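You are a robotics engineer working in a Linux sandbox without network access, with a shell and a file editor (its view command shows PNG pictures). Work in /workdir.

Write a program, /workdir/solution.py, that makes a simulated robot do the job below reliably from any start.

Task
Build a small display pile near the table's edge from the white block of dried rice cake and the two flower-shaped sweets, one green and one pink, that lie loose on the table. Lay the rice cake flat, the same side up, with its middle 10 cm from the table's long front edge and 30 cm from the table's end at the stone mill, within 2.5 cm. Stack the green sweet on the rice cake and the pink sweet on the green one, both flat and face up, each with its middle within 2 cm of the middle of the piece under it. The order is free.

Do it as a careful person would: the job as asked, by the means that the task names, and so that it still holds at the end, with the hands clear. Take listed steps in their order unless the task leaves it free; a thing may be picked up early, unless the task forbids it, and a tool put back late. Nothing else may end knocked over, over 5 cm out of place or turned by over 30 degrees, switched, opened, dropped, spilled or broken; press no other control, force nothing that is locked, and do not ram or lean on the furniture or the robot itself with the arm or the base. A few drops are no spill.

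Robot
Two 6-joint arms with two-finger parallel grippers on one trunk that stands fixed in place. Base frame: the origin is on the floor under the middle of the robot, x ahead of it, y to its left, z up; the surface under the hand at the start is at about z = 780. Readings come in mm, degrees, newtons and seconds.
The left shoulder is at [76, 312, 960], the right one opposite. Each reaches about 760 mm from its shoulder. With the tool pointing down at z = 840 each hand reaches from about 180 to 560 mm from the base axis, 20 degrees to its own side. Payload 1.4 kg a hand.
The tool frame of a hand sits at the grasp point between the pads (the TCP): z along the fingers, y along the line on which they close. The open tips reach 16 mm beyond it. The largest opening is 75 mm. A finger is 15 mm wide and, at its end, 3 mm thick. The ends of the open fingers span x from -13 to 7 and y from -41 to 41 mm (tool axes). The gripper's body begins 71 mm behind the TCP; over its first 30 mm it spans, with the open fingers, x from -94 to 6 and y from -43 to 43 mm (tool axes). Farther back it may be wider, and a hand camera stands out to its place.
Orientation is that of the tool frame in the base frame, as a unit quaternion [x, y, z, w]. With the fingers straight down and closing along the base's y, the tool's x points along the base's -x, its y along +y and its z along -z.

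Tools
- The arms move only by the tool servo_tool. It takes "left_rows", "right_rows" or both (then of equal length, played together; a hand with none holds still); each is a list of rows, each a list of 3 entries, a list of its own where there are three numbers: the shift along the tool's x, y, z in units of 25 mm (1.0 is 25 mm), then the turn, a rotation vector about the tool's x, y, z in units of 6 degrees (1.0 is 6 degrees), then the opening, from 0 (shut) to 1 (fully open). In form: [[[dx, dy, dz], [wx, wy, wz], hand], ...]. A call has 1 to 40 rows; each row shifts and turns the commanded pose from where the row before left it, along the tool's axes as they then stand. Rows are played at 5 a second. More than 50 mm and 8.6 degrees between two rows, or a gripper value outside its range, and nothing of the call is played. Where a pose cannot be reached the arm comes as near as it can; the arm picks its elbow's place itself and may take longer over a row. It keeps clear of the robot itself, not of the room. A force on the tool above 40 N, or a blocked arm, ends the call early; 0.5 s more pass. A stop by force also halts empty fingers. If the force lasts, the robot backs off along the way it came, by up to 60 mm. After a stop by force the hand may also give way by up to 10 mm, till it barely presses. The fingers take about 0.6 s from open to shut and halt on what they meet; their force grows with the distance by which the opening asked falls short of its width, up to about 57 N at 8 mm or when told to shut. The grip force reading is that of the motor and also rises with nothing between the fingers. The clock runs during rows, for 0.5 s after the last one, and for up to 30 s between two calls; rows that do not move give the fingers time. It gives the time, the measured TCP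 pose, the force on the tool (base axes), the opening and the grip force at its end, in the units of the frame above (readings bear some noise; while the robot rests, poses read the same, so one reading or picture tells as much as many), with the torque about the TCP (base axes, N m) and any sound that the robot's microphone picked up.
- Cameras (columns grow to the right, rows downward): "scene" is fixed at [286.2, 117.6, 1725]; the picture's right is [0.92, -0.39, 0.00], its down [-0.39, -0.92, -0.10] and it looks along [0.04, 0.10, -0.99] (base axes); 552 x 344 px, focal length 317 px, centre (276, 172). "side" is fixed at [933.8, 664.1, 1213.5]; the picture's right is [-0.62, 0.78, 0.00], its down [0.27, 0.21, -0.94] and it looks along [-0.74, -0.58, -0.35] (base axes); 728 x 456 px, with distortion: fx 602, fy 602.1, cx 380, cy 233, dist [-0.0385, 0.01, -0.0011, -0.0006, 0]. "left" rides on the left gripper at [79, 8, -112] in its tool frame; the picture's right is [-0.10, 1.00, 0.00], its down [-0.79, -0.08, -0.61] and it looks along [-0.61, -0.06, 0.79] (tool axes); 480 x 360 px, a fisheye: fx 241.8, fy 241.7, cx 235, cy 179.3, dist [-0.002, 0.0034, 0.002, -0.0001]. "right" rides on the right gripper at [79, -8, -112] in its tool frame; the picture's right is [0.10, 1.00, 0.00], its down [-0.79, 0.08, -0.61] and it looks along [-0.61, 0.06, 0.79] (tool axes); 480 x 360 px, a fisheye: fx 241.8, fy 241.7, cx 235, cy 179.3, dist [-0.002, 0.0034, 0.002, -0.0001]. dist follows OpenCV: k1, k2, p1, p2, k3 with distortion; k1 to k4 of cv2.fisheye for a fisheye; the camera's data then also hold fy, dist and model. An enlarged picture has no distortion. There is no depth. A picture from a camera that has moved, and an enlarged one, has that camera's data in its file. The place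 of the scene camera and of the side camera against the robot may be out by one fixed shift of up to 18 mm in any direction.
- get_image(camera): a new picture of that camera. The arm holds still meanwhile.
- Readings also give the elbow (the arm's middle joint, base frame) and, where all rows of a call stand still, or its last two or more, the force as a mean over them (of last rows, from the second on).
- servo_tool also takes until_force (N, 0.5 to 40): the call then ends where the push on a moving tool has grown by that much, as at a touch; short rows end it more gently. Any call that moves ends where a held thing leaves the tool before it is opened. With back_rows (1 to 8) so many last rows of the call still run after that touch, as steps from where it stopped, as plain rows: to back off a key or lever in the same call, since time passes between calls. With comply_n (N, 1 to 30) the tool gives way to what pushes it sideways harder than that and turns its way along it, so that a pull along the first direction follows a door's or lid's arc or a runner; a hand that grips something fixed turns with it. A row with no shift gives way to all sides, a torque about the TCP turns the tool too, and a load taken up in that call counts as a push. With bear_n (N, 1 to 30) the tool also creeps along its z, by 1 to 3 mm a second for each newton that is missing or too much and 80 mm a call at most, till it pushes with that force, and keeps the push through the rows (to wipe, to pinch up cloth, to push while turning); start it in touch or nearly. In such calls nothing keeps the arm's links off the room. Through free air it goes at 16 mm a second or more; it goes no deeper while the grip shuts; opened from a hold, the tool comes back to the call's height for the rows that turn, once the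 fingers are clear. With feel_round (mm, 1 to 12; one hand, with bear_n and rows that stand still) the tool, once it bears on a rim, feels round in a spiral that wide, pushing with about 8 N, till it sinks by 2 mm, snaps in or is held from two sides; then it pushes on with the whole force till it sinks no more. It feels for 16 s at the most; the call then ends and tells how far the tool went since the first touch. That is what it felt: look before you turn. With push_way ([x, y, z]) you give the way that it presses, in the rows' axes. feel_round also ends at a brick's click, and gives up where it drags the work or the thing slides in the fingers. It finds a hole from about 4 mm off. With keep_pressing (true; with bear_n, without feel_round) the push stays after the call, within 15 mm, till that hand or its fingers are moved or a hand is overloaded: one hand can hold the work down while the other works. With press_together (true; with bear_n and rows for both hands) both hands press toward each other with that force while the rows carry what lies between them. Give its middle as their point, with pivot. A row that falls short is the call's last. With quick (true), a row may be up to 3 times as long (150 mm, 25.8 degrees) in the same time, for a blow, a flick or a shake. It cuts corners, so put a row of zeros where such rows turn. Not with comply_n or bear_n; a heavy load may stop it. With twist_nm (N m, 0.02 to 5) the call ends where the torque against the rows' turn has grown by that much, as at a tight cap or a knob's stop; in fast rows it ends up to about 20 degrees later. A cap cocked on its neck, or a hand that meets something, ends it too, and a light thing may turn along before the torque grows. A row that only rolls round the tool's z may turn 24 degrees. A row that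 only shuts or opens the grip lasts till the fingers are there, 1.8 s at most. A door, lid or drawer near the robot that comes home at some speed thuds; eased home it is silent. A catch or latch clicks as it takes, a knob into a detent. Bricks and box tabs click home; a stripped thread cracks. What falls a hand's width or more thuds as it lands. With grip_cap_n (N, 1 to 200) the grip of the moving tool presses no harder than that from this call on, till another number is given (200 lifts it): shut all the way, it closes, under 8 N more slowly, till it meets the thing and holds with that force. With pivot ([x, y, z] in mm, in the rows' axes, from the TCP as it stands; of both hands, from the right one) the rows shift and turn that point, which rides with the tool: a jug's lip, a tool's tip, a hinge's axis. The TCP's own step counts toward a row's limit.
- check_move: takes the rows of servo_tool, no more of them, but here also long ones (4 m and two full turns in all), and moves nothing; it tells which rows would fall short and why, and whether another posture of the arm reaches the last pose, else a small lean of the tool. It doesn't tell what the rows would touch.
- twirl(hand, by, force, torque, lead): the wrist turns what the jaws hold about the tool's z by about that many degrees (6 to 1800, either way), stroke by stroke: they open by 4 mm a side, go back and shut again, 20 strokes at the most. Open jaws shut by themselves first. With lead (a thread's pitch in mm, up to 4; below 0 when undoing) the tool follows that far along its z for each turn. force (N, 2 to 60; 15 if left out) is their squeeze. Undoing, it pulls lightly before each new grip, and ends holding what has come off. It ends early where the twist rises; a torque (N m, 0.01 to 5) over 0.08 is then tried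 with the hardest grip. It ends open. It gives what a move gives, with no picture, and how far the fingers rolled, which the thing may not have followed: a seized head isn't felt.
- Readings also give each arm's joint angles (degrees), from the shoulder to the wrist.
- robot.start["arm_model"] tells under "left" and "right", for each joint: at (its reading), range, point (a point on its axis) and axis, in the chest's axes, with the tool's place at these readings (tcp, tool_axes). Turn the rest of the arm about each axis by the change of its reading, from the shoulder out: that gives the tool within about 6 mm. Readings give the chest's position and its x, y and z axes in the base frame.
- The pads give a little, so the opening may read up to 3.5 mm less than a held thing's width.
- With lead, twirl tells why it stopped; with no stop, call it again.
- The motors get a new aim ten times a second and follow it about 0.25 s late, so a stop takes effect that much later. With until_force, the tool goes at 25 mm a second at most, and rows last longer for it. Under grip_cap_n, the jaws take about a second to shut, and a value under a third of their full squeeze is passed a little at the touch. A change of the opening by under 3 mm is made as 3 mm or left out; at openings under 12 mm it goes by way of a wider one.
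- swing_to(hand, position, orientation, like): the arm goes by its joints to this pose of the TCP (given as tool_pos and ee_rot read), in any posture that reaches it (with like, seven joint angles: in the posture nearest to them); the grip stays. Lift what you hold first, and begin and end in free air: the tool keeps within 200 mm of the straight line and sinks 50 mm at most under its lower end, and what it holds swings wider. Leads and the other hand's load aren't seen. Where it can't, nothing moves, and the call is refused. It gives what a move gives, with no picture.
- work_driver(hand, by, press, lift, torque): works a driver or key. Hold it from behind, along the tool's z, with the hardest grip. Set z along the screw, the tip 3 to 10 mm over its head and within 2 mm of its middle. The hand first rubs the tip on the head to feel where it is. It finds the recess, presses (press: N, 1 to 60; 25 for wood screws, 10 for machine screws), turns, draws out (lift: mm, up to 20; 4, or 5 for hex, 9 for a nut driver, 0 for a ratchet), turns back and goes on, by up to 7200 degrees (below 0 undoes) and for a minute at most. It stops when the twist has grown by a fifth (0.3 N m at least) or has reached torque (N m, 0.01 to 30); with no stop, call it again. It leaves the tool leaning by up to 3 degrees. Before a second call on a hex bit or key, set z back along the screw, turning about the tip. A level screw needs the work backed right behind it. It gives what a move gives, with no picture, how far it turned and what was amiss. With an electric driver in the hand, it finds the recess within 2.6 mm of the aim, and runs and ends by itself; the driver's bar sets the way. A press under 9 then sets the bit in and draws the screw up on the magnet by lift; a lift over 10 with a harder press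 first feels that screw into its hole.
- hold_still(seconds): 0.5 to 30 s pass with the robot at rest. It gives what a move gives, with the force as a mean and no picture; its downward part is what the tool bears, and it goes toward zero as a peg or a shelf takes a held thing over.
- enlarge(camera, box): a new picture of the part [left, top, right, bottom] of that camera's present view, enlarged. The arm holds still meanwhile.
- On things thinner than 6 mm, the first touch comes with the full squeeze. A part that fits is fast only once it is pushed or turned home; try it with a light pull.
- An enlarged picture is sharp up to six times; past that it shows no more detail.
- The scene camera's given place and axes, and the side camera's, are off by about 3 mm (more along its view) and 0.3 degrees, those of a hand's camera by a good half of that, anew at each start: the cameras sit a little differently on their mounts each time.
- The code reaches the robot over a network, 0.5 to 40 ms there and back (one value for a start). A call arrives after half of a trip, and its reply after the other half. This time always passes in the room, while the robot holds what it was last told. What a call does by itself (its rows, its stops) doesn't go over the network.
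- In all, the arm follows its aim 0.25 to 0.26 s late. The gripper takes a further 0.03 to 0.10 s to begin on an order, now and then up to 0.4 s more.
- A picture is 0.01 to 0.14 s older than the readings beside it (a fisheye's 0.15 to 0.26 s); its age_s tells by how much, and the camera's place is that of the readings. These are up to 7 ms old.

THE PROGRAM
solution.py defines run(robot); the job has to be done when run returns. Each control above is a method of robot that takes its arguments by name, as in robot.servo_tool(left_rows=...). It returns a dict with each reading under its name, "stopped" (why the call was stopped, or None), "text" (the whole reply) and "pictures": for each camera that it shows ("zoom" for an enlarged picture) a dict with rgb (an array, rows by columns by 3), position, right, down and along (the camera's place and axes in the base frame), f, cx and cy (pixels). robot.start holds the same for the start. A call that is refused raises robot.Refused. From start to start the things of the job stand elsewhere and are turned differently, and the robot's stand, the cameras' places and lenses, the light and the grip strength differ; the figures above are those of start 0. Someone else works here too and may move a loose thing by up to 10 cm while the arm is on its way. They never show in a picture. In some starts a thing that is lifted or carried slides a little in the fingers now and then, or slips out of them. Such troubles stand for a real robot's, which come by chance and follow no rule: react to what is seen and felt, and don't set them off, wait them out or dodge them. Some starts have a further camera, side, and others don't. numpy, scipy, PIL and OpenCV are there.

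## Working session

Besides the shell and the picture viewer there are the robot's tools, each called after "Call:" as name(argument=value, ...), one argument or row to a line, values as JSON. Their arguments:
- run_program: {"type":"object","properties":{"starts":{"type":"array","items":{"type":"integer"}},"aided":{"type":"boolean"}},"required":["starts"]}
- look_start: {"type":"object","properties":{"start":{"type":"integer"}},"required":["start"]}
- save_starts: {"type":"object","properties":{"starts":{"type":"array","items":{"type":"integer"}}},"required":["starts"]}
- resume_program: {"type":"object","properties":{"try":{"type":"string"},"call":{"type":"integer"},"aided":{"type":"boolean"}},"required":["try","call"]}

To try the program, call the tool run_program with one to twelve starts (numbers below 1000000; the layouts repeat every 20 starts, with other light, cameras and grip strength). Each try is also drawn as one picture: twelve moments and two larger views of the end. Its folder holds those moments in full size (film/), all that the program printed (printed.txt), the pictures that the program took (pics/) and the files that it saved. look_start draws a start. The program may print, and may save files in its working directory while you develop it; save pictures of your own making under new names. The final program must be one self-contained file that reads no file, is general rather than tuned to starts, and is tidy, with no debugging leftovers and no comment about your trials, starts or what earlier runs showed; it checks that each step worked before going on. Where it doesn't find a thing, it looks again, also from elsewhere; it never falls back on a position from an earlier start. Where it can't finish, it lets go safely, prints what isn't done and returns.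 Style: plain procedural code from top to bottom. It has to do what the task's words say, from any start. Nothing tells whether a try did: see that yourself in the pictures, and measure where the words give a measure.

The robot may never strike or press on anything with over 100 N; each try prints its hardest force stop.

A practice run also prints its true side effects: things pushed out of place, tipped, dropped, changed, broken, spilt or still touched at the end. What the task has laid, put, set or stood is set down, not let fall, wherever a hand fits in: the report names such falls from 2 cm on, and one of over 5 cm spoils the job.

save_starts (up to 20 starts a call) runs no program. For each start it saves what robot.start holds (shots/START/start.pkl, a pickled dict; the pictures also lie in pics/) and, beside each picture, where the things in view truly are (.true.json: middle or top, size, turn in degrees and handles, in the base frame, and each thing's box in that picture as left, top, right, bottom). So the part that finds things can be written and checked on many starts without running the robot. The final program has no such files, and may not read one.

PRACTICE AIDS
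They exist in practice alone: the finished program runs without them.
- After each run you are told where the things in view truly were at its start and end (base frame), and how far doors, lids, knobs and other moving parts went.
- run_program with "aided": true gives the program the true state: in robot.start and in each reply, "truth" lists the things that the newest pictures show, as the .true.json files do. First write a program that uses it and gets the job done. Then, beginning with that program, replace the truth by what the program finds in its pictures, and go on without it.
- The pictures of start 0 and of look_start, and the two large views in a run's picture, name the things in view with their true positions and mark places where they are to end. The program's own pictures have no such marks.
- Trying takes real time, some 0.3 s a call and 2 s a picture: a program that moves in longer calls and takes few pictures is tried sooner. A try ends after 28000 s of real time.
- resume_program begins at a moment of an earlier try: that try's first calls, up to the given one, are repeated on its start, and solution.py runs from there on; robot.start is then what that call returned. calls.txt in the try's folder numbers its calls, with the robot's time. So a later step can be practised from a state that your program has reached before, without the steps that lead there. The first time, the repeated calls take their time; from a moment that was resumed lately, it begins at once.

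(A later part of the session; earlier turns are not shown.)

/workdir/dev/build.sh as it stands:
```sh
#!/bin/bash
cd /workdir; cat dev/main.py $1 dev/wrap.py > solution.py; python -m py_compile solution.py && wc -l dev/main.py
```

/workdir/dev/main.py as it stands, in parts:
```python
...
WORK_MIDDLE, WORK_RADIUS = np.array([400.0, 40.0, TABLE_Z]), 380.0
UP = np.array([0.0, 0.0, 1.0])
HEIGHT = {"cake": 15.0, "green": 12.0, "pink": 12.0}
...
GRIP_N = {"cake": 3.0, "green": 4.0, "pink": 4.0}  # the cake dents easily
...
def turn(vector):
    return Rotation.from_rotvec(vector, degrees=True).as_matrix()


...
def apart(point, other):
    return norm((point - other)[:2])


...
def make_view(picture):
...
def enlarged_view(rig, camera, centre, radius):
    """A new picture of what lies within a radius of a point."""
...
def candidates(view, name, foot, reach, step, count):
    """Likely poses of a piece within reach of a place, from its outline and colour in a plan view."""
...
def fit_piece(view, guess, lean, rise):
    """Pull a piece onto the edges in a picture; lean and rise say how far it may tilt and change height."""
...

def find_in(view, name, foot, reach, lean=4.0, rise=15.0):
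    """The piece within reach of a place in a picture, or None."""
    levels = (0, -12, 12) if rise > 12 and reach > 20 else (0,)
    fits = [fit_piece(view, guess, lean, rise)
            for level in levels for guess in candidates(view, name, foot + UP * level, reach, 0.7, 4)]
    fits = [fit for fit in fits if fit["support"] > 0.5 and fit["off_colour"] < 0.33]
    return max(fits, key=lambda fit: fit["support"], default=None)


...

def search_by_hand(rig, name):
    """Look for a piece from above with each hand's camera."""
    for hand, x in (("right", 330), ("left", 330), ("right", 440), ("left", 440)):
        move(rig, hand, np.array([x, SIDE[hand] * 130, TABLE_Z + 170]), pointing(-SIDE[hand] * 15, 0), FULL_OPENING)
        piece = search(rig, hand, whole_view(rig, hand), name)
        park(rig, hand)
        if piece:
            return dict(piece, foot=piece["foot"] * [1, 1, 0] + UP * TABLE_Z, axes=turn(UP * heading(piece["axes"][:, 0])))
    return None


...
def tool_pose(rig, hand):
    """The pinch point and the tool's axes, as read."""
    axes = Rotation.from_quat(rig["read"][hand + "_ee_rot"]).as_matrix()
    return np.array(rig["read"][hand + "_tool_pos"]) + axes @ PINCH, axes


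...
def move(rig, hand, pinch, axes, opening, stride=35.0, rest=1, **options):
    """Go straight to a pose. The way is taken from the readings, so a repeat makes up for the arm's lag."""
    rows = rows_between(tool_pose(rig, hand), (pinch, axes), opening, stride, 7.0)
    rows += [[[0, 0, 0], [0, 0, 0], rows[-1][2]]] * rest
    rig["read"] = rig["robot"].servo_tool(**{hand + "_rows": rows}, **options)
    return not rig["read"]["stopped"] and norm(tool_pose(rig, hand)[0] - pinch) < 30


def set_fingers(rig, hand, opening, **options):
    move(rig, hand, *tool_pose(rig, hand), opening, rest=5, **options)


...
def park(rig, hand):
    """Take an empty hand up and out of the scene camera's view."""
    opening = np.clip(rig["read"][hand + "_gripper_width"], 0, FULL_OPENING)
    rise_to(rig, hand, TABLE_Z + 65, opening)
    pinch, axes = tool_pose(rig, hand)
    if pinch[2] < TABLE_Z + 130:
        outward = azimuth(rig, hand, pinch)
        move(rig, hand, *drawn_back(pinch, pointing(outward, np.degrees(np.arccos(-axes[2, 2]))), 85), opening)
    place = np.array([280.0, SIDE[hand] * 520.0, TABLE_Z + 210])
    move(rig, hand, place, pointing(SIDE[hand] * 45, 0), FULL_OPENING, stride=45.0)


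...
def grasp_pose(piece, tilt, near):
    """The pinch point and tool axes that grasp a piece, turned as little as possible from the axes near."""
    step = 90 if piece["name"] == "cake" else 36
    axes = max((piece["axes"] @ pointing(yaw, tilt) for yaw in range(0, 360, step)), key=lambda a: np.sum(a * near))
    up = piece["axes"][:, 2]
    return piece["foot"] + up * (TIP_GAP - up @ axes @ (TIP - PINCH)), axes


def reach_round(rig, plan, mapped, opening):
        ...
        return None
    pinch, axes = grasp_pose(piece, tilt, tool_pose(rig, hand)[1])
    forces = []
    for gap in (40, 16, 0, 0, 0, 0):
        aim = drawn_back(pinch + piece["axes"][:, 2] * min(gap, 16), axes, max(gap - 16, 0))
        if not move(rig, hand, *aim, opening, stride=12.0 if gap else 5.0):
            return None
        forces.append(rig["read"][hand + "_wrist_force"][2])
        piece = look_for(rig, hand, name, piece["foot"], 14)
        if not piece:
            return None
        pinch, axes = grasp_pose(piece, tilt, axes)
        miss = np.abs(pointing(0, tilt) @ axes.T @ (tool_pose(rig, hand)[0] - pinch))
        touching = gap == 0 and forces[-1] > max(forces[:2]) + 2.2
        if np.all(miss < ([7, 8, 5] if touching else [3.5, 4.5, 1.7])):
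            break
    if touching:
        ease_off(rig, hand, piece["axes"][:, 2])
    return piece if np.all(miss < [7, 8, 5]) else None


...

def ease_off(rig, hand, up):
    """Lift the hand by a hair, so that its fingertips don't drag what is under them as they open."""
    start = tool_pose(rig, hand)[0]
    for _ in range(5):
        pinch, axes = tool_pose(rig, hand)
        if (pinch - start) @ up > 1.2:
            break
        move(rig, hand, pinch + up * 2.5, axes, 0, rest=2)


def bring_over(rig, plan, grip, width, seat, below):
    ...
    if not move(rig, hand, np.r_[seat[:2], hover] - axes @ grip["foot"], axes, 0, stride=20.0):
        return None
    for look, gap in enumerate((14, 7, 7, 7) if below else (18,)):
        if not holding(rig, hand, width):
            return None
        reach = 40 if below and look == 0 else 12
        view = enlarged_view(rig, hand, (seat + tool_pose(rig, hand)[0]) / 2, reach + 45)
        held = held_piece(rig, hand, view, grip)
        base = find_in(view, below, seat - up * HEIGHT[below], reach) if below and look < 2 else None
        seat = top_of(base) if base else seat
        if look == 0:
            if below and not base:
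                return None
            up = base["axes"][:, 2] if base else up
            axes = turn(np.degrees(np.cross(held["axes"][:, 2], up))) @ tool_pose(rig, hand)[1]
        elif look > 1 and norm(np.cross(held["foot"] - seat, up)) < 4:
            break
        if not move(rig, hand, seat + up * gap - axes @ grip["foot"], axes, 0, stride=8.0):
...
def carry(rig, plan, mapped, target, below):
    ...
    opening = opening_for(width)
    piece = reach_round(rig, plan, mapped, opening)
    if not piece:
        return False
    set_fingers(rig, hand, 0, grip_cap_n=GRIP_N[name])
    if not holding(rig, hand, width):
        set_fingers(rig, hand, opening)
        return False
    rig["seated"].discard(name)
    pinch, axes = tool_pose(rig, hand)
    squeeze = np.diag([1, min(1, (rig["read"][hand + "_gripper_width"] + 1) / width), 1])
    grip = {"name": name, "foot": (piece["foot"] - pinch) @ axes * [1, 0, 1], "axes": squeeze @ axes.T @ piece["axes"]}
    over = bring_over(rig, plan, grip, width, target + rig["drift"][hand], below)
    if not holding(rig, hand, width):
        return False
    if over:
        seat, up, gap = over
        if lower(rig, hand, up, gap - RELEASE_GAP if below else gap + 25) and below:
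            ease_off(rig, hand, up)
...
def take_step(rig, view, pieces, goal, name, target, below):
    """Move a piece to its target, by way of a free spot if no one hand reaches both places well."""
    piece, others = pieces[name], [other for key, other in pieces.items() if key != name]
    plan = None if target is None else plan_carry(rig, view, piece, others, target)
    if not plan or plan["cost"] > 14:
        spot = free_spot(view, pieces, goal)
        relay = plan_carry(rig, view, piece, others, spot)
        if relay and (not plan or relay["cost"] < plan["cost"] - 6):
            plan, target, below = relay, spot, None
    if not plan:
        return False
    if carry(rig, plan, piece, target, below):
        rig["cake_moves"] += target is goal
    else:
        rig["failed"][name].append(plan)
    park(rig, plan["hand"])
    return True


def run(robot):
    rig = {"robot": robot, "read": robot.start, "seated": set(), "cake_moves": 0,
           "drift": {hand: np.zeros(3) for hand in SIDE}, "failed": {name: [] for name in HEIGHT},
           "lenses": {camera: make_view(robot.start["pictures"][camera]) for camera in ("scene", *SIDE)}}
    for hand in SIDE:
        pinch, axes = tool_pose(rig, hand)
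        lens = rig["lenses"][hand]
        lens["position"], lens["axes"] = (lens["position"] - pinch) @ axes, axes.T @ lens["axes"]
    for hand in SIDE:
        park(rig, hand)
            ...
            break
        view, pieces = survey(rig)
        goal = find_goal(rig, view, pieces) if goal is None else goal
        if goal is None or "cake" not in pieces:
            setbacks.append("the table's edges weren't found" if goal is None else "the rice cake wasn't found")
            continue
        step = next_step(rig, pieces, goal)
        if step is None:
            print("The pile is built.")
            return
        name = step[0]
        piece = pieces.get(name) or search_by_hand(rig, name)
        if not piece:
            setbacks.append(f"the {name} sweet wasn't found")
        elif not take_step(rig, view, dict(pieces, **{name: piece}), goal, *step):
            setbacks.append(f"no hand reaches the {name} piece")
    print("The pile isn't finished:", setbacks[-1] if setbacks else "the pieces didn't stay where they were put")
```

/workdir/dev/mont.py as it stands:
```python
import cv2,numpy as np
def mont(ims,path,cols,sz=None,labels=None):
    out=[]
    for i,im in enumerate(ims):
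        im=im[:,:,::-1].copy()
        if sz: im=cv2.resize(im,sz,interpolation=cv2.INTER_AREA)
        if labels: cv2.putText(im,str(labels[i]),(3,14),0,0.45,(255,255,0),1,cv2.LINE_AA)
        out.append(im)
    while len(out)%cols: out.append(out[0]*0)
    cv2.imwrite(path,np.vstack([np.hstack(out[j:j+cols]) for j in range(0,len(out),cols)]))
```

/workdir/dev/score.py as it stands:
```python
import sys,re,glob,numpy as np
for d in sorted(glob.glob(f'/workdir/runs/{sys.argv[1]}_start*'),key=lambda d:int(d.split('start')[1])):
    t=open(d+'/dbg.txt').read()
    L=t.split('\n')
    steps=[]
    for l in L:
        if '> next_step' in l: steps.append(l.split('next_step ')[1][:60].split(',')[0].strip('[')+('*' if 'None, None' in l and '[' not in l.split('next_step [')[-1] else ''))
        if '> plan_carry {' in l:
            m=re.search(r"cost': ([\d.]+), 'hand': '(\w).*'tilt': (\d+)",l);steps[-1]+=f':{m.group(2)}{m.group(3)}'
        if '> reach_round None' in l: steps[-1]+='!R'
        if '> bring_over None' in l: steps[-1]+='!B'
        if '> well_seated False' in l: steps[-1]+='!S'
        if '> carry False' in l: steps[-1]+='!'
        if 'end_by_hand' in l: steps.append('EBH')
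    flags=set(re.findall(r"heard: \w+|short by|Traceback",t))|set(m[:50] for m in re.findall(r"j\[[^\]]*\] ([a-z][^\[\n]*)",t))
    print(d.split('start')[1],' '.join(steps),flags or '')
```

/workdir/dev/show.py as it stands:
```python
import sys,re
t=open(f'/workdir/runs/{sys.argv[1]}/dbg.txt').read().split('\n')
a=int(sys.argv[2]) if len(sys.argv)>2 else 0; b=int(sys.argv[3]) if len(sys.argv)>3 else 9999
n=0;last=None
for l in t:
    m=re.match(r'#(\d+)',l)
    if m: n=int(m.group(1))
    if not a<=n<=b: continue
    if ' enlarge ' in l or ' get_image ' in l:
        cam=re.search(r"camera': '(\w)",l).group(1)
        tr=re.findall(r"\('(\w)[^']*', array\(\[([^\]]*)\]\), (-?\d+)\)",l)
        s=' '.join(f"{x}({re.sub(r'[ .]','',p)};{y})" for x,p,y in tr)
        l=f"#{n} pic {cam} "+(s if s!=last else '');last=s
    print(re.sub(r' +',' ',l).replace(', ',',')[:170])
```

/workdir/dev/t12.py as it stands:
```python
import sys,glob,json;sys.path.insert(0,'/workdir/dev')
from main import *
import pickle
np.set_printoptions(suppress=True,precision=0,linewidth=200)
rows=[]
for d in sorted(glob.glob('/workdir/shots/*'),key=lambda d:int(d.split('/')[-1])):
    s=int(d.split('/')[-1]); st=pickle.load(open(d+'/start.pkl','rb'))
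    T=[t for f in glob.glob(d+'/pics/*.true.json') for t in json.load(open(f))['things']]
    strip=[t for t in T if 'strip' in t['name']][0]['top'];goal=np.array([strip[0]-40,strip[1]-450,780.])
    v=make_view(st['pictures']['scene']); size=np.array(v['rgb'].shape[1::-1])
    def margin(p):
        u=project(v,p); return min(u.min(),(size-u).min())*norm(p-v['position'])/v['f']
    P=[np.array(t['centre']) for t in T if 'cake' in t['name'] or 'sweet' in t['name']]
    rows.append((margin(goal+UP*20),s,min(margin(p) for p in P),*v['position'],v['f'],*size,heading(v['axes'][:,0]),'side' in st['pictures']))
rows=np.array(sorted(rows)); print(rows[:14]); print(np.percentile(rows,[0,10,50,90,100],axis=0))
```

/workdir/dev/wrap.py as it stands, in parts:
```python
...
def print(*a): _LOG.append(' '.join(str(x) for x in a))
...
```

```bash
cd /workdir; python dev/t12.py
```

```text
[[  47.  249.  129.  567. -158. 1586.  473.  552.  344.   42.    1.]
 [  50.  436.  203.  485. -148. 1601.  467.  552.  344.   32.    1.]
 [  51.  476.  194.  429. -174. 1604.  468.  552.  344.   36.    1.]
 [  51.  218.  170.  486. -122. 1573.  473.  552.  344.   45.    1.]
 [  51.  256.  189.  430. -170. 1606.  467.  552.  344.   38.    1.]
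 [  52.  696.  213.  468. -151. 1604.  473.  552.  344.   29.    1.]
 [  54.  349.  153.  512. -124. 1610.  473.  552.  344.   39.    1.]
 [  60.  216.  240.  437. -163. 1607.  473.  552.  344.   21.    1.]
 [  61.  489.  193.  488. -152. 1616.  473.  552.  344.   31.    1.]
 [  68.  478.   84.  528.  -22. 1576.  473.  552.  344.   71.    1.]
 [  74.  318.   84.  484.   -3. 1588.  473.  552.  344.   73.    1.]
 [  75.  576.  232.  393. -129. 1622.  473.  552.  344.   14.    1.]
 [  76.  416.  230.  387. -120. 1624.  473.  552.  344.   13.    1.]
 [  79.  236.  240.  414.  -75. 1630.  473.  552.  344.   24.    1.]]
[[  47.    0.   54.  -38. -260. 1391.  305.  552.  344. -178.    1.]
 [  79.   14.   90.   64. -159. 1584.  388.  552.  344. -129.    1.]
 [ 250.  250.  225.  266.  -17. 1622.  468.  552.  344.  -17.    1.]
 [ 363.  476.  321.  584.  137. 1955.  473.  552.  344.  103.    1.]
 [ 520.  696.  405.  860.  390. 2293.  473.  552.  344.  161.    1.]]
```

```bash
cd /workdir; python - <<'E'
p='dev/main.py'; s=open(p).read()
old=s[s.index('def find_in('):s.index('def search_by_hand(')]
new='''def merit(fit):
    return fit["support"] - fit["off_colour"]


def find_in(view, name, foot, reach, up=None, rise=15.0):
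    """The piece within reach of a place in a picture, or None; up is its upward direction where that is known."""
    lean, slant = (4.0, np.eye(3)) if up is None else (0.3, turn(np.degrees(np.cross(UP, up))))
    levels = (0, -12, 12) if rise > 12 and reach > 20 else (0,)
    fits = [fit_piece(view, dict(guess, axes=slant @ guess["axes"]), lean, rise)
            for level in levels for guess in candidates(view, name, foot + UP * level, reach, 0.7, 4)]
    fits = [fit for fit in fits if fit["support"] > 0.5 and fit["off_colour"] < 0.33]
    return max(fits, key=lambda fit: fit["support"], default=None)


def look_for(rig, camera, name, foot, reach, up=None):
    """The piece within reach of a place, from a new enlarged picture, or None."""
    view = enlarged_view(rig, camera, foot + UP * HEIGHT[name] / 2, reach + (42 if name == "cake" else 26))
    if camera == "scene":
        return find_in(view, name, foot, reach, UP, 0.3)
    return find_in(view, name, foot, reach, up)


def search(rig, camera, view, name):
    """Look closely at the likely places in a whole picture, till one of them clearly shows the piece."""
    found = []
    for guess in candidates(view, name, WORK_MIDDLE, WORK_RADIUS, 1.5, 6):
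        piece = look_for(rig, camera, name, guess["foot"], 25)
        if piece and merit(piece) > 0.35:
            found.append(piece)
            if merit(piece) > 0.52:
                break
    return max(found, key=merit, default=None)


'''
s=s.replace(old,new)
s=s.replace('''        piece = look_for(rig, hand, name, piece["foot"], 14)
        if not piece:
            return None
        pinch, axes = grasp_pose(piece, tilt, axes)''','''        piece = look_for(rig, hand, name, piece["foot"], 14, None if gap > 16 else piece["axes"][:, 2])
        if not piece:
            return None
        pinch, axes = grasp_pose(piece, tilt, axes)''')
s=s.replace('''        base = find_in(view, below, seat - up * HEIGHT[below], reach) if below and look < 2 else None
''','''        base = below and look < 2 and find_in(view, below, seat - up * HEIGHT[below], reach, up if look else None)
''')
s=s.replace('''        if relay and (not plan or relay["cost"] < plan["cost"] - 6):''','''        if relay and (not plan or relay["cost"] < plan["cost"] - 6 and apart(spot, piece["foot"]) > 110):''')
open(p,'w').write(s)
E
cat > dev/t13.py <<'E'
import sys,glob;sys.path.insert(0,'/workdir/dev')
from main import *
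import pickle
np.set_printoptions(suppress=True,precision=1)
R={'free':[], 'fixed':[]}; M=[]
for d in sorted(glob.glob('/workdir/runs/00[89]_start*')):
    if d.endswith(('009_start56','009_start63')): continue
    prev=None;k=0;pf=None
    for e in pickle.load(open(d+'/fits.pkl','rb')):
        o=e['out']
        if e['fn']!='find_in' or not o: prev=None; continue
        if norm(np.array(e['view']['position'])-o['foot'])>600: M.append(merit(o)); prev=None; continue
        if e['args'][2]==55: prev=o;k=0;continue
        if e['args'][2]!=14 or prev is None: prev=None; continue
        k+=1
        if k==1: prev=pf=o; continue
        if o['name']=='cake':
            f=find_in(make_view(e['view']),o['name'],pf['foot'],14,pf['axes'][:,2])
            if f is None: print('lost',d,e['view']['n']); continue
            R['free'].append(np.r_[o['foot']-prev['foot'],o['support']]);R['fixed'].append(np.r_[f['foot']-pf['foot'],f['support']]); pf=f
        prev=o
for k,v in R.items(): v=np.array(v);print(k,len(v),'std',np.round(v.std(0),2).tolist(),'max',np.abs(v).max(0),'support',v[:,3].mean().round(2),v[:,3].min().round(2))
print(np.round(np.percentile(M,[0,2,10,25,50]),2).tolist())
E
python dev/t13.py
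```

```text
free 82 std [2.67, 1.33, 1.46, 0.06] max [10.4  3.5  5.1  0.9] support 0.78 0.63
fixed 82 std [1.06, 1.27, 0.69, 0.07] max [3.4 3.3 1.9 0.9] support 0.76 0.61
[0.44, 0.52, 0.64, 0.76, 0.82]
```

```bash
cd /workdir; python - <<'E'
p='dev/main.py'; s=open(p).read()
s=s.replace('''    rig["seated"].discard(name)
''','''    rig["seated"].discard(name)
    rig["face_up"][name] = name == "cake" or piece["dotted"] or mapped["dotted"]
''')
s=s.replace('''"seated": set(), "cake_moves": 0,''','''"seated": set(), "face_up": {}, "cake_moves": 0,''')
s=s.replace('''            print("The pile is built.")
''','''            turned = [name for name, face_up in rig["face_up"].items() if not face_up]
            print(f"The pile stands, but its {turned[0]} sweet lies face down." if turned else "The pile is built.")
''')
open(p,'w').write(s)
E
cat > dev/p_edge.py <<'E'


_bring = bring_over
_todo = {'green', 'pink'}
def bring_over(rig, plan, grip, width, seat, below):
    out = _bring(rig, plan, grip, width, seat, below)
    if out and below and grip['name'] in _todo:
        _todo.discard(grip['name'])
        cake = _last['cake']; hand = plan['hand']
        k = int(rig['robot'].start['right_tool_pos'][0] * 10) % 4
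        way = cake['axes'][:, 1] * (24 if below == 'cake' else 17) * (1 if k % 2 else -1) if k < 2 else cake['axes'][:, 0] * (34 if below == 'cake' else 18) * (1 if k % 2 else -1)
        pinch, axes = tool_pose(rig, hand)
        move(rig, hand, pinch + way + UP * 12, axes, 0)
        set_fingers(rig, hand, 55)
        return None
    return out
_survey = survey
_last = {}
def survey(rig):
    view, pieces = _survey(rig); _last.update(pieces)
    return view, pieces
E
dev/build.sh dev/p_edge.py
```

```text
794 dev/main.py
```

Call:
run_program(
  starts=[249,436,218,61,62,65],
  aided=true,
)

```text
start 249: the program ran to its end; ended at 243 s after 254 calls; force stops 0; side effects: sweet tipped; picture: runs/016_start249/film.png
truly, at the start (base frame, mm): dried rice cake middle [391.0, 187.0, 787.0], turned 42.0 degrees; table front strip top [460.0, 330.0, 780.0], turned -90.0 degrees; pressed sugar sweet middle [550.0, 99.0, 786.0], turned -120.0 degrees; pressed sugar sweet middle [366.0, 88.0, 786.0], turned 117.0 degrees; teaspoon middle [615.0, 130.0, 787.0], turned -84.0 degrees; wooden paddle middle [625.0, 332.0, 784.0], turned -86.0 degrees; tin lid middle [680.0, -120.0, 859.0], turned -98.0 degrees; soybean tin middle [680.0, -120.0, 822.0], turned -98.0 degrees; kitchen timer dial middle [710.0, 240.0, 828.0], turned to 0.0 degrees (shut 0.0, open 355.0); kitchen timer middle [710.0, 240.0, 797.0], turned -90.0 degrees; tin lid middle [705.0, 410.0, 859.0], turned -98.0 degrees; tin lid middle [680.0, -330.0, 859.0], turned -98.0 degrees; matcha tin middle [705.0, 410.0, 822.0], turned -98.0 degrees
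truly, at the end (base frame, mm): dried rice cake middle [416.0, -119.0, 787.0], turned 13.0 degrees; table front strip top [460.0, 330.0, 780.0], turned -90.0 degrees; pressed sugar sweet middle [457.0, -103.0, 796.0], turned 23.0 degrees; pressed sugar sweet middle [366.0, 88.0, 786.0], turned 117.0 degrees; kitchen scale tare button middle [682.0, 511.0, 799.0], slid to -0.0 (shut 0.0, open 2.0)
truly, parts that move: kitchen timer dial turns from 0 (shut) to 355 (open) degrees: 0 at the start, 0 to 0 on the way, 0 at the end; induction plate heat dial turns from 210 (shut) to 0 (open) degrees: 210 at the start, 210 to 210 on the way, 210 at the end; kitchen scale tare button slides from 0 (shut) to 2 (open) mm: -0 at the start, -0 to -0 on the way, -0 at the end
415 lines; The pile isn't finished: the green sweet wasn't found

start 436: the program ran to its end; ended at 443 s after 477 calls; force stops 0; side effects: none; picture: runs/016_start436/film.png
truly, at the start (base frame, mm): dried rice cake middle [403.0, 211.0, 787.0], turned 133.0 degrees; table front strip top [460.0, 330.0, 780.0], turned -90.0 degrees; pressed sugar sweet middle [472.0, 80.0, 786.0], turned 56.0 degrees; pressed sugar sweet middle [415.0, 99.0, 786.0], turned -119.0 degrees; wooden paddle middle [625.0, 332.0, 784.0], turned -86.0 degrees; teaspoon middle [615.0, 130.0, 787.0], turned -84.0 degrees; kitchen timer dial middle [710.0, 240.0, 828.0], turned to 0.0 degrees (shut 0.0, open 355.0); kitchen timer middle [710.0, 240.0, 797.0], turned -90.0 degrees; tin lid middle [705.0, 410.0, 859.0], turned -98.0 degrees; matcha tin middle [705.0, 410.0, 822.0], turned -98.0 degrees; tin lid middle [680.0, -120.0, 859.0], turned -98.0 degrees
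truly, at the end (base frame, mm): dried rice cake middle [424.0, -106.0, 787.0], turned -167.0 degrees; table front strip top [460.0, 330.0, 780.0], turned -90.0 degrees; pressed sugar sweet middle [387.0, -138.0, 794.0], turned 28.0 degrees; pressed sugar sweet middle [353.0, 159.0, 786.0], turned -125.0 degrees
truly, parts that move: kitchen timer dial turns from 0 (shut) to 355 (open) degrees: 0 at the start, 0 to 0 on the way, 0 at the end; kitchen scale tare button slides from 0 (shut) to 2 (open) mm: -0 at the start, -0 to -0 on the way, -0 at the end; induction plate heat dial turns from 210 (shut) to 0 (open) degrees: 210 at the start, 210 to 210 on the way, 210 at the end
841 lines; The pile isn't finished: the pieces didn't stay where they were put

start 218: the program ran to its end; ended at 207 s after 228 calls; force stops 0; side effects: sweet tipped; picture: runs/016_start218/film.png
truly, at the start (base frame, mm): dried rice cake middle [386.0, 186.0, 787.0], turned -26.0 degrees; table front strip top [410.0, 330.0, 780.0], turned -90.0 degrees; pressed sugar sweet middle [426.0, 95.0, 786.0], turned 137.0 degrees; pressed sugar sweet middle [301.0, 87.0, 786.0], turned -114.0 degrees; wooden paddle middle [575.0, 332.0, 784.0], turned -86.0 degrees; teaspoon middle [565.0, 130.0, 787.0], turned -84.0 degrees; tin lid middle [630.0, -120.0, 859.0], turned -98.0 degrees; soybean tin middle [630.0, -120.0, 822.0], turned -98.0 degrees; kitchen timer dial middle [660.0, 240.0, 828.0], turned to 0.0 degrees (shut 0.0, open 355.0); kitchen timer middle [660.0, 240.0, 797.0], turned -90.0 degrees; tin lid middle [655.0, 410.0, 859.0], turned -98.0 degrees; matcha tin middle [655.0, 410.0, 822.0], turned -98.0 degrees; tin lid middle [630.0, -330.0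, 859.0], turned -98.0 degrees; soybean flour tin middle [630.0, -330.0, 822.0], turned -98.0 degrees; kitchen scale tare button middle [632.0, 511.0, 799.0], slid to -0.0 (shut 0.0, open 2.0)
truly, at the end (base frame, mm): dried rice cake middle [363.0, -111.0, 787.0], turned -54.0 degrees; table front strip top [410.0, 330.0, 780.0], turned -90.0 degrees; pressed sugar sweet middle [335.0, -131.0, 795.0], turned 132.0 degrees; pressed sugar sweet middle [301.0, 87.0, 786.0], turned -114.0 degrees; kitchen scale tare button middle [632.0, 511.0, 799.0], slid to -0.0 (shut 0.0, open 2.0); tin lid middle [655.0, 410.0, 859.0], turned -98.0 degrees; wooden paddle middle [575.0, 332.0, 784.0], turned -86.0 degrees; tin lid middle [630.0, -330.0, 859.0], turned -98.0 degrees; matcha tin middle [655.0, 410.0, 822.0], turned -98.0 degrees; soybean flour tin middle [630.0, -330.0, 822.0], turned -98.0 degrees
truly, parts that move: kitchen timer dial turns from 0 (shut) to 355 (open) degrees: 0 at the start, 0 to 0 on the way, 0 at the end; kitchen scale tare button slides from 0 (shut) to 2 (open) mm: -0 at the start, -0 to -0 on the way, -0 at the end; induction plate heat dial turns from 210 (shut) to 0 (open) degrees: 210 at the start, 210 to 210 on the way, 210 at the end
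378 lines; The pile isn't finished: the green sweet wasn't found

start 61: the program ran to its end; ended at 214 s after 223 calls; force stops 0; side effects: sweet tipped; picture: runs/016_start61/film.png
truly, at the start (base frame, mm): dried rice cake middle [337.0, 60.0, 787.0], turned 106.0 degrees; table front strip top [410.0, 280.0, 780.0], turned -90.0 degrees; pressed sugar sweet middle [474.0, -27.0, 786.0], turned -83.0 degrees; pressed sugar sweet middle [343.0, -20.0, 786.0], turned -137.0 degrees; teaspoon middle [565.0, 80.0, 787.0], turned -84.0 degrees; tin lid middle [630.0, -170.0, 859.0], turned -98.0 degrees; soybean tin middle [630.0, -170.0, 822.0], turned -98.0 degrees; wooden paddle middle [575.0, 282.0, 784.0], turned -86.0 degrees; tin lid middle [630.0, -380.0, 859.0], turned -98.0 degrees; soybean flour tin middle [630.0, -380.0, 822.0], turned -98.0 degrees; kitchen timer dial middle [660.0, 190.0, 828.0], turned to 0.0 degrees (shut 0.0, open 355.0); kitchen timer middle [660.0, 190.0, 797.0], turned -90.0 degrees; induction plate heat dial middle [739.0, 40.0, 817.0], turned to 210.0 degrees (shut 210.0, open 0.0); tin lid middle [655.0, 360.0, 859.0], turned -98.0 degrees; matcha tin middle [655.0, 360.0, 822.0], turned -98.0 degrees
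truly, at the end (base frame, mm): dried rice cake middle [375.0, -170.0, 787.0], turned 125.0 degrees; table front strip top [410.0, 280.0, 780.0], turned -90.0 degrees; pressed sugar sweet middle [397.0, -210.0, 794.0], turned -149.0 degrees; pressed sugar sweet middle [343.0, -20.0, 786.0], turned -137.0 degrees; tin lid middle [630.0, -380.0, 859.0], turned -98.0 degrees; kitchen scale tare button middle [632.0, 460.0, 799.0], slid to -0.0 (shut 0.0, open 2.0); soybean flour tin middle [630.0, -380.0, 822.0], turned -98.0 degrees; tin lid middle [655.0, 360.0, 859.0], turned -98.0 degrees; matcha tin middle [655.0, 360.0, 822.0], turned -98.0 degrees
truly, parts that move: kitchen timer dial turns from 0 (shut) to 355 (open) degrees: 0 at the start, 0 to 0 on the way, 0 at the end; induction plate heat dial turns from 210 (shut) to 0 (open) degrees: 210 at the start, 210 to 210 on the way, 210 at the end; kitchen scale tare button slides from 0 (shut) to 2 (open) mm: -0 at the start, -0 to -0 on the way, -0 at the end
368 lines; The pile isn't finished: the green sweet wasn't found

start 62: the program ran to its end; ended at 319 s after 313 calls; force stops 0; side effects: sweet tipped; rice cake broken; picture: runs/016_start62/film.png
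truly, at the start (base frame, mm): dried rice cake middle [336.0, 22.0, 787.0], turned 90.0 degrees; table front strip top [460.0, 330.0, 780.0], turned -90.0 degrees; pressed sugar sweet middle [555.0, -95.0, 786.0], turned -13.0 degrees; pressed sugar sweet middle [437.0, -12.0, 786.0], turned 162.0 degrees; tin lid middle [680.0, -330.0, 859.0], turned -98.0 degrees; teaspoon middle [615.0, 130.0, 787.0], turned -84.0 degrees; soybean flour tin middle [680.0, -330.0, 822.0], turned -98.0 degrees; tin lid middle [680.0, -120.0, 859.0], turned -98.0 degrees; soybean tin middle [680.0, -120.0, 822.0], turned -98.0 degrees; wooden paddle middle [625.0, 332.0, 784.0], turned -86.0 degrees; kitchen timer dial middle [710.0, 240.0, 828.0], turned to 0.0 degrees (shut 0.0, open 355.0); kitchen timer middle [710.0, 240.0, 797.0], turned -90.0 degrees
truly, at the end (base frame, mm): dried rice cake middle [414.0, -129.0, 787.0], turned 99.0 degrees; table front strip top [460.0, 330.0, 780.0], turned -90.0 degrees; pressed sugar sweet middle [430.0, -94.0, 794.0], turned -31.0 degrees; pressed sugar sweet middle [437.0, -12.0, 786.0], turned 162.0 degrees; kitchen scale tare button middle [682.0, 510.0, 799.0], slid to -0.0 (shut 0.0, open 2.0)
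truly, parts that move: kitchen timer dial turns from 0 (shut) to 355 (open) degrees: 0 at the start, 0 to 0 on the way, 0 at the end; kitchen scale tare button slides from 0 (shut) to 2 (open) mm: -0 at the start, -0 to -0 on the way, -0 at the end; induction plate heat dial turns from 210 (shut) to 0 (open) degrees: 210 at the start, 210 to 210 on the way, 210 at the end
548 lines; The pile isn't finished: no hand reaches the cake piece

start 65: the program ran to its end; ended at 329 s after 334 calls; force stops 0; side effects: sweet tipped; picture: runs/016_start65/film.png
truly, at the start (base frame, mm): dried rice cake middle [317.0, 81.0, 787.0], turned -128.0 degrees; table front strip top [360.0, 280.0, 780.0], turned -90.0 degrees; pressed sugar sweet middle [418.0, 31.0, 786.0], turned -58.0 degrees; pressed sugar sweet middle [387.0, -108.0, 786.0], turned 152.0 degrees; tin lid middle [580.0, -170.0, 859.0], turned -98.0 degrees; soybean tin middle [580.0, -170.0, 822.0], turned -98.0 degrees; teaspoon middle [515.0, 80.0, 787.0], turned -84.0 degrees; tin lid middle [580.0, -380.0, 859.0], turned -98.0 degrees; wooden paddle middle [525.0, 282.0, 784.0], turned -86.0 degrees; soybean flour tin middle [580.0, -380.0, 822.0], turned -98.0 degrees; kitchen timer dial middle [610.0, 190.0, 828.0], turned to 0.0 degrees (shut 0.0, open 355.0); kitchen timer middle [610.0, 190.0, 797.0], turned -90.0 degrees
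truly, at the end (base frame, mm): dried rice cake middle [321.0, -164.0, 787.0], turned -167.0 degrees; table front strip top [360.0, 280.0, 780.0], turned -90.0 degrees; pressed sugar sweet middle [321.0, -164.0, 801.0], turned -96.0 degrees; pressed sugar sweet middle [302.0, -175.0, 810.0], turned 126.0 degrees; tin lid middle [580.0, -380.0, 859.0], turned -98.0 degrees; soybean flour tin middle [580.0, -380.0, 822.0], turned -98.0 degrees; kitchen scale tare button middle [582.0, 460.0, 799.0], slid to -0.0 (shut 0.0, open 2.0); tin lid middle [605.0, 360.0, 859.0], turned -98.0 degrees; matcha tin middle [605.0, 360.0, 822.0], turned -98.0 degrees; wooden paddle middle [525.0, 282.0, 784.0], turned -86.0 degrees; kitchen scale middle [665.0, 520.0, 789.0], turned -87.0 degrees; tin lid middle [580.0, -170.0, 859.0], turned -98.0 degrees
truly, parts that move: kitchen timer dial turns from 0 (shut) to 355 (open) degrees: 0 at the start, 0 to 0 on the way, 0 at the end; kitchen scale tare button slides from 0 (shut) to 2 (open) mm: -0 at the start, -0 to -0 on the way, -0 at the end; induction plate heat dial turns from 210 (shut) to 0 (open) degrees: 210 at the start, 210 to 210 on the way, 210 at the end
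537 lines; The pile isn't finished: the pink sweet wasn't found
```

```bash
cd /workdir; python dev/score.py 016 | cut -c1-330; python dev/show.py 016_start62 | grep -v check_move | awk '/next_step \[green/{n++} n>=2' | grep -v "find_in None\|pic s $" | head -75 | cut -c1-135
```

```text
61 cake:r15!R! cake:l30 green:r22!B! green green green {'short by'}
62 cake:r15! cake:r22!R! cake:l30!R! cake cake:r15!R! cake:r5!R! cake cake:l30!R! cake:r22 green:r22!B! cake 
65 cake:r15!R! cake:r22 cake:r22 green:r15!B! green:r22 pink:r15!B! pink pink pink {'short by'}
218 EBH cake:l22 green:l22!B! green green green {'short by'}
249 EBH cake:l30!R! cake:r38 green:l30!B! green green green {'short by'}
436 EBH cake:l30 cake:r15 green:l30!B! green:r15!R! green:r22!R! green:r15!R! green:r5!R! green:r22!R! green:r15!R! green:r5!R! green:r22!R! green:r15:r15!R! green:r30:r30!R! green:r5:r5!R! green:l45:l45!R! green:r22:r22!R! green:r15:r15!R! green:l45:l45!R! green:r30:r30!R! green:r5:r5!R! green:l45:l45!R! green:r22:r22!R! green:
```

```bash
cd /workdir; python dev/show.py 016_start62 0 150 | grep -v "check_move\|find_in None\|pic s $\|pic r $\|pic l $\|find_in pink\|find_in green" | head -110 | cut -c1-150
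```

```text
#1 t3.0 l rows12 [ 281.3 519.6 1000.9] F[-3.5,-3.9,-3.0] w75.0 g0.1 j[-45,18,0,78,83,90,0] 
#2 t5.1 r rows8 [ 280. -516.7 999.3] F[-0.5,0.6,0.5] w75.0 g0.1 j[-45,18,0,79,83,90,0] 
#3 pic s d(336,22,787;90) p(555,-95,786;-13) p(437,-12,786;162)
 > find_in cake [336.6 9.1 780. ] up[-0. 0.] yaw90 s0.85 c0.01
 > find_goal [ 419.2 -133.8 780. ]
 > next_step [cake,[ 419.2 -133.8 780. ],None]
 > plan_carry {'cost': 4.1,'hand': 'right','tilt': 15.0,'yaw': 90.1,'place_yaw': 12.4}
#8 t10.6 r rows15 [306.7 -22.4 928.9] F[-0.6,-1.3,-1.0] w61.9 g0.0 j[48,18,0,95,52,90,0] 
#9 t12.7 r rows8 [336.9 -18. 873.8] F[-4.5,-3.6,-1.0] w61.9 g0.1 j[46,27,0,95,47,80,-43] 
 > find_in cake [341.8 21.2 782.7] up[-1.4 0.1] yaw92 s0.84 c0.03
#11 t15.0 r rows5 [341.7 9.2 839.7] F[-2.8,-3.8,-0.5] w61.9 g0.2 j[48,34,0,92,43,80,-43] 
 > find_in cake [339.8 26.7 781.2] up[-1.9 -0.1] yaw92 s0.82 c0.15
#13 t16.6 r rows4 [341.1 27.2 820.8] F[-0.4,-1.3,0.8] w61.9 g0.0 j[50,37,0,91,38,81,-42] 
 > find_in cake [340. 26. 782.6] up[-1.9 -0.2] yaw92 s0.84 c0.13
#15 t18.3 r rows5 [339.4 25.5 802.1] F[-2.3,-2.8,3.5] w61.9 g0.0 j[50,39,0,94,35,81,-41] 
 > find_in cake [339.3 26.2 781.4] up[-1.9 -0.3] yaw92 s0.86 c0.12
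#17 t19.6 r rows3 [338.9 23.9 801.6] F[0.8,1.4,0.2] w13.3 g58.7 j[50,39,0,94,35,81,-41] 
#18 t20.8 r rows3 [338.8 23.9 801.7] F[1.0,1.0,-0.3] w13.3 g59.2 j[50,39,0,94,35,81,-41] 
#19 t21.9 r rows3 [338. 23.3 801.6] F[2.0,2.2,-0.5] w13.3 g59.2 j[50,39,0,94,36,81,-41] 
#20 t23.0 r rows3 [337.4 22.7 802.1] F[1.1,2.2,-1.9] w13.3 g58.7 j[50,39,0,94,36,81,-41] 
#21 t24.1 r rows3 [335.1 19.6 802.5] F[-1.6,-2.3,-1.6] w13.3 g58.9 j[50,39,0,93,37,82,-41] 
 > ease_off None
 > reach_round cake [339.3 26.2 781.4] up[-1.9 -0.3] yaw92 s0.86 c0.12
#22 t25.9 r rows6 [335.2 19.9 803.6] F[0.3,-0.6,-1.9] w16.0 g7.8 j[50,38,0,93,37,81,-41] 
#23 t27.8 r rows6 [335.4 19.8 803.8] F[0.3,-0.5,-2.3] w61.9 g0.0 j[50,38,0,93,37,81,-41] 
 > carry False
#24 t29.1 r rows4 [335.3 19.6 853.7] F[-0.4,-0.2,-1.4] w61.9 g0.1 j[50,34,0,88,46,81,-41] 
#25 t31.2 r rows8 [319.3 5.4 940. ] F[0.8,0.7,-1.6] w61.9 g0.0 j[50,25,0,82,58,90,0] 
#26 t34.8 r rows15 [ 271. -517.4 1005.2] F[-1.2,2.2,-1.9] w74.9 g0.0 j[-46,17,0,80,83,89,-1] 
#27 pic s d(332,17,787;90) p(555,-95,786;-13) p(437,-12,786;162)
#34 t39.9 r rows13 [ 333.3 -133.4 960.9] F[-6.0,-3.2,-2.6] w74.9 g0.1 j[29,20,0,85,75,90,14] 
 > find_in cake [337.7 14.2 772.6] up[-3.2 -1.9] yaw93 s0.58 c0.18
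#42 t46.8 r rows10 [ 278.7 -519.5 1006.8] F[-5.0,6.4,-3.6] w74.9 g0.0 j[-45,18,0,77,84,90,0] 
 > search_by_hand cake [337.7 14.2 780. ] up[0. 0.] yaw93 s0.58 c0.18
 > next_step [cake,[ 419.2 -133.8 780. ],None]
 > plan_carry {'cost': 6.9,'hand': 'right','tilt': 22.0,'yaw': 92.8,'place_yaw': 12.4}
#46 t51.4 r rows15 [295.3 -32.3 922.6] F[-3.6,-4.6,-1.9] w61.9 g0.1 j[48,9,0,108,41,89,0] 
#47 t53.5 r rows8 [341.4 -20. 870.2] F[-5.3,-2.4,-2.5] w61.9 g0.0 j[43,24,0,101,40,74,-48] 
 > reach_round None
 > carry False
#49 t56.5 r rows8 [314. -43.6 948.4] F[-3.7,-1.9,-3.9] w61.9 g0.0 j[45,10,0,101,48,90,0] 
#50 t60.0 r rows15 [ 278.9 -517.3 1006. ] F[-4.7,6.1,-3.6] w74.9 g0.0 j[-45,18,0,78,84,89,0] 
#58 t65.0 r rows13 [ 331.4 -132.2 963.9] F[-4.0,-2.3,-2.0] w74.9 g0.1 j[30,19,0,85,75,90,15] 
 > find_in cake [338. 13.8 773. ] up[-3.5 -1.8] yaw93 s0.57 c0.19
#66 t71.6 r rows10 [ 278.7 -517.8 998. ] F[1.3,-1.1,0.8] w74.9 g0.0 j[-45,18,0,80,82,91,1] 
 > search_by_hand cake [338. 13.8 780. ] up[0. 0.] yaw93 s0.57 c0.19
 > next_step [cake,[ 419.2 -133.8 780. ],None]
 > plan_carry {'cost': 8.1,'hand': 'left','tilt': 30.0,'yaw': -87.3,'place_yaw': -50.4}
#70 t76.1 l rows15 [272.7 74.9 928.2] F[-2.4,2.8,-0.3] w61.9 g0.1 j[46,-8,0,126,32,89,1] 
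#71 t78.1 l rows7 [337.3 62.8 871.3] F[-3.0,1.0,-1.6] w61.9 g0.2 j[35,13,0,117,30,67,-48] 
 > reach_round None
 > carry False
#73 t80.9 l rows8 [299.3 95. 950.8] F[2.1,-0.4,-1.5] w61.9 g0.1 j[40,-7,0,120,38,89,-1] 
#74 t84.2 l rows14 [ 278.6 518.4 1006.5] F[-3.2,-4.3,-2.5] w75.0 g0.0 j[-45,18,0,78,84,89,-1] 
#82 t89.2 r rows13 [ 328.9 -132.2 964.8] F[-0.8,-0.9,0.2] w74.9 g0.2 j[30,19,0,86,75,90,15] 
 > find_in cake [338.5 13.8 773.4] up[-3.9 -1.8] yaw93 s0.57 c0.19
 > find_in cake [699.1 -71. 777.6] up[-2. -1.6] yaw106 s0.55 c0.05
#90 t95.9 r rows10 [ 280.5 -515.6 1002.1] F[-4.9,4.3,-2.8] w74.9 g0.0 j[-44,18,0,79,83,90,1] 
 > search_by_hand cake [699.1 -71. 780. ] up[0. 0.] yaw106 s0.55 c0.05
 > next_step [cake,[ 419.2 -133.8 780. ],None]
 > plan_carry None
 > free_spot [374.2 15. 780. ]
 > plan_carry None
#100 t102.2 r rows13 [ 327.9 -134.5 963.2] F[-4.1,-1.9,-0.6] w74.9 g0.0 j[30,19,0,87,75,90,14] 
 > find_in cake [338.4 14.7 772.2] up[-3.8 -2.2] yaw93 s0.57 c0.19
 > find_in cake [285.7 81.9 777.7] up[ 0.1 -3.9] yaw94 s0.50 c0.02
#108 t108.9 r rows10 [ 278.5 -518.7 1000.4] F[-2.6,3.2,-1.7] w74.9 g0.0 j[-45,18,0,79,83,90,0] 
 > search_by_hand cake [285.7 81.9 780. ] up[0. 0.] yaw94 s0.50 c0.02
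 > next_step [cake,[ 419.2 -133.8 780. ],None]
 > plan_carry {'cost': 10.3,'hand': 'right','tilt': 15.0,'yaw': 93.6,'place_yaw': 12.4}
#112 t113.9 r rows17 [262.3 46.4 932.6] F[-3.2,-4.6,-1.4] w61.9 g0.1 j[60,24,0,85,55,90,0] 
#113 t115.6 r rows6 [289.9 59.7 871.3] F[-1.1,-2.1,0.4] w61.9 g0.0 j[58,34,0,85,49,82,-36] 
 > reach_round None
 > carry False
#115 t118.3 r rows7 [277.1 41. 946.2] F[-1.5,-0.5,-2.1] w61.9 g0.0 j[57,27,0,79,61,89,-1] 
#116 t122.0 r rows16 [ 273.2 -517.9 1002.7] F[-3.6,3.6,-2.5] w74.9 g0.1 j[-46,17,0,80,83,89,-1] 
#124 t127.0 r rows13 [ 334.1 -133.8 960.1] F[-3.5,-2.3,-1.3] w74.9 g0.1 j[29,20,0,85,75,89,14] 
 > find_in cake [338.3 14. 771.4] up[-2.9 -2.2] yaw93 s0.58 c0.19
#132 t133.9 r rows10 [ 277.9 -515.9 1005.4] F[-3.2,3.4,-3.0] w74.9 g0.0 j[-45,17,0,79,83,90,1] 
 > search_by_hand cake [338.3 14. 780. ] up[0. 0.] yaw93 s0.58 c0.19
 > next_step [cake,[ 419.2 -133.8 780. ],None]
 > plan_carry {'cost': 10.8,'hand': 'right','tilt': 5.0,'yaw': 2.7,'place_yaw': 12.4}
#136 t138.6 r rows15 [325.8 4.5 931.5] F[-4.5,-5.0,-2.5] w74.9 g0.1 j[48,35,0,69,71,89,0] 
#137 t140.7 r rows8 [329.5 14.8 872.6] F[0.5,1.3,0.9] w74.9 g0.0 j[46,38,0,78,60,93,43] 
 > find_in cake [327.3 15.6 781.5] up[ 5. -0.7] yaw93 s0.60 c0.26
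#139 t142.8 r rows4 [328. 11.5 839.8] F[-3.1,-3.2,-0.1] w74.9 g0.1 j[45,43,0,77,60,90,43] 
 > find_in cake [325.5 16.3 781.7] up[3.9 0.1] yaw93 s0.66 c0.20
#141 t144.2 r rows3 [330.4 18.9 820.1] F[1.7,0.2,0.7] w74.9 g0.0 j[46,45,0,79,54,90,43] 
 > find_in cake [319.8 18.6 787.3] up[3.9 0.1] yaw93 s0.63 c0.20
#143 t145.9 r rows5 [319.4 18. 805.8] F[-1.0,-0.3,1.3] w74.9 g0.0 j[47,45,0,82,52,91,44] 
 > find_in cake [308.6 21. 799.1] up[3.8 0.2] yaw93 s0.58 c0.32
#145 t147.7 r rows5 [307. 20.4 807.9] F[3.0,2.5,-1.9] w74.9 g0.2 j[48,44,0,83,53,91,45] 
 > reach_round None
 > carry False
#147 t149.2 r rows4 [304.9 16.7 854.4] F[-0.1,-0.2,-2.4] w74.9 g0.0 j[48,40,0,79,62,91,45] 
#148 t151.5 r rows9 [306.5 15.1 939.6] F[0.1,0.1,-1.3] w74.9 g0.0 j[52,40,0,60,79,90,1] 
#149 t155.0 r rows15 [ 283.2 -518.7 1001.1] F[-3.1,2.4,-2.3] w74.9 g0.0 j[-45,19,0,78,83,89,-1] 
```

```bash
cd /workdir; python - <<'E'
p='dev/main.py'; s=open(p).read()
s=s.replace('def ease_off(rig, hand, up):\n    """Lift the hand by a hair, so that its fingertips don\'t drag what is under them as they open."""','def ease_off(rig, hand, up, opening):\n    """Lift the hand by a hair, so that its fingertips don\'t drag on what is under them."""')
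s=s.replace('move(rig, hand, pinch + up * 2.5, axes, 0, rest=2)','move(rig, hand, pinch + up * 2.5, axes, opening, rest=2)')
s=s.replace('ease_off(rig, hand, piece["axes"][:, 2])','ease_off(rig, hand, piece["axes"][:, 2], opening)')
s=s.replace('ease_off(rig, hand, up)\n','ease_off(rig, hand, up, 0)\n')
s=s.replace('FULL_OPENING, stride=45.0)','FULL_OPENING, stride=45.0, grip_cap_n=GRIP_N["cake"])')
open(p,'w').write(s)
E
grep -n "ease_off\|grip_cap_n" dev/main.py
cat > dev/t14.py <<'E'
import sys,glob,re;sys.path.insert(0,'/workdir/dev')
from main import *
from mont import mont
import pickle
np.set_printoptions(suppress=True,precision=1)
T={61:('green',[397,-210,794]),65:('pink',[302,-175,810]),218:('green',[335,-131,795]),249:('green',[457,-103,796]),436:('green',[387,-138,794]),62:('green',[430,-94,794])}
ims=[];out=[]
for s,(name,c) in T.items():
    F=pickle.load(open(f'/workdir/runs/016_start{s}/fits.pkl','rb')); got=set()
    cake=[e['out'] for e in F if e['fn']=='find_in' and e['out'] and e['out']['name']=='cake' and e['view']['position'][2]>1300][-1]
    for e in F[::-1]:
        if e['fn']!='find_in' or e['args'][0]!=name or apart(e['args'][1],np.array(c))>35: continue
        kind='scene' if e['view']['position'][2]>1300 else 'hand%d'%e['args'][2]
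        if kind in got: continue
        got.add(kind); ims.append(e['view']['rgb']); out.append((s,kind,name,np.array(c,float),cake,e)); print(s,kind,e['view']['n'],e['args'][1],e['out'] and (e['out']['foot'],round(e['out']['support'],2)))
pickle.dump(out,open('/workdir/dev/lean.pkl','wb'))
mont(ims,'/workdir/pics/a.png',6,(250,250),[f'{o[0]}{o[1]}' for o in out])
E
python dev/t14.py
```

```text
453:    move(rig, hand, place, pointing(SIDE[hand] * 45, 0), FULL_OPENING, stride=45.0, grip_cap_n=GRIP_N["cake"])
600:        ease_off(rig, hand, piece["axes"][:, 2], opening)
633:def ease_off(rig, hand, up, opening):
695:    set_fingers(rig, hand, 0, grip_cap_n=GRIP_N[name])
710:            ease_off(rig, hand, up, 0)
61 hand25 209 [ 392. -205.  780.] None
61 scene 182 [ 407.  -203.5  780. ] None
65 hand25 328 [ 305. -208.  780.] None
65 scene 292 [ 320. -187.  780.] None
218 hand25 222 [ 321.5 -125.5  780. ] None
218 scene 192 [ 360.5 -136.   780. ] None
249 hand25 249 [ 452.  -107.5  780. ] None
249 scene 214 [ 461. -115.  780.] None
436 hand55 475 [ 395.5 -134.9  780. ] None
436 scene 465 [ 395.  -134.5  780. ] (array([ 395.5, -134.9,  780. ]), np.float64(0.51))
436 hand14 409 [ 387.  -127.2  791.7] None
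62 scene 308 [ 432.5 -107.5  780. ] None
```

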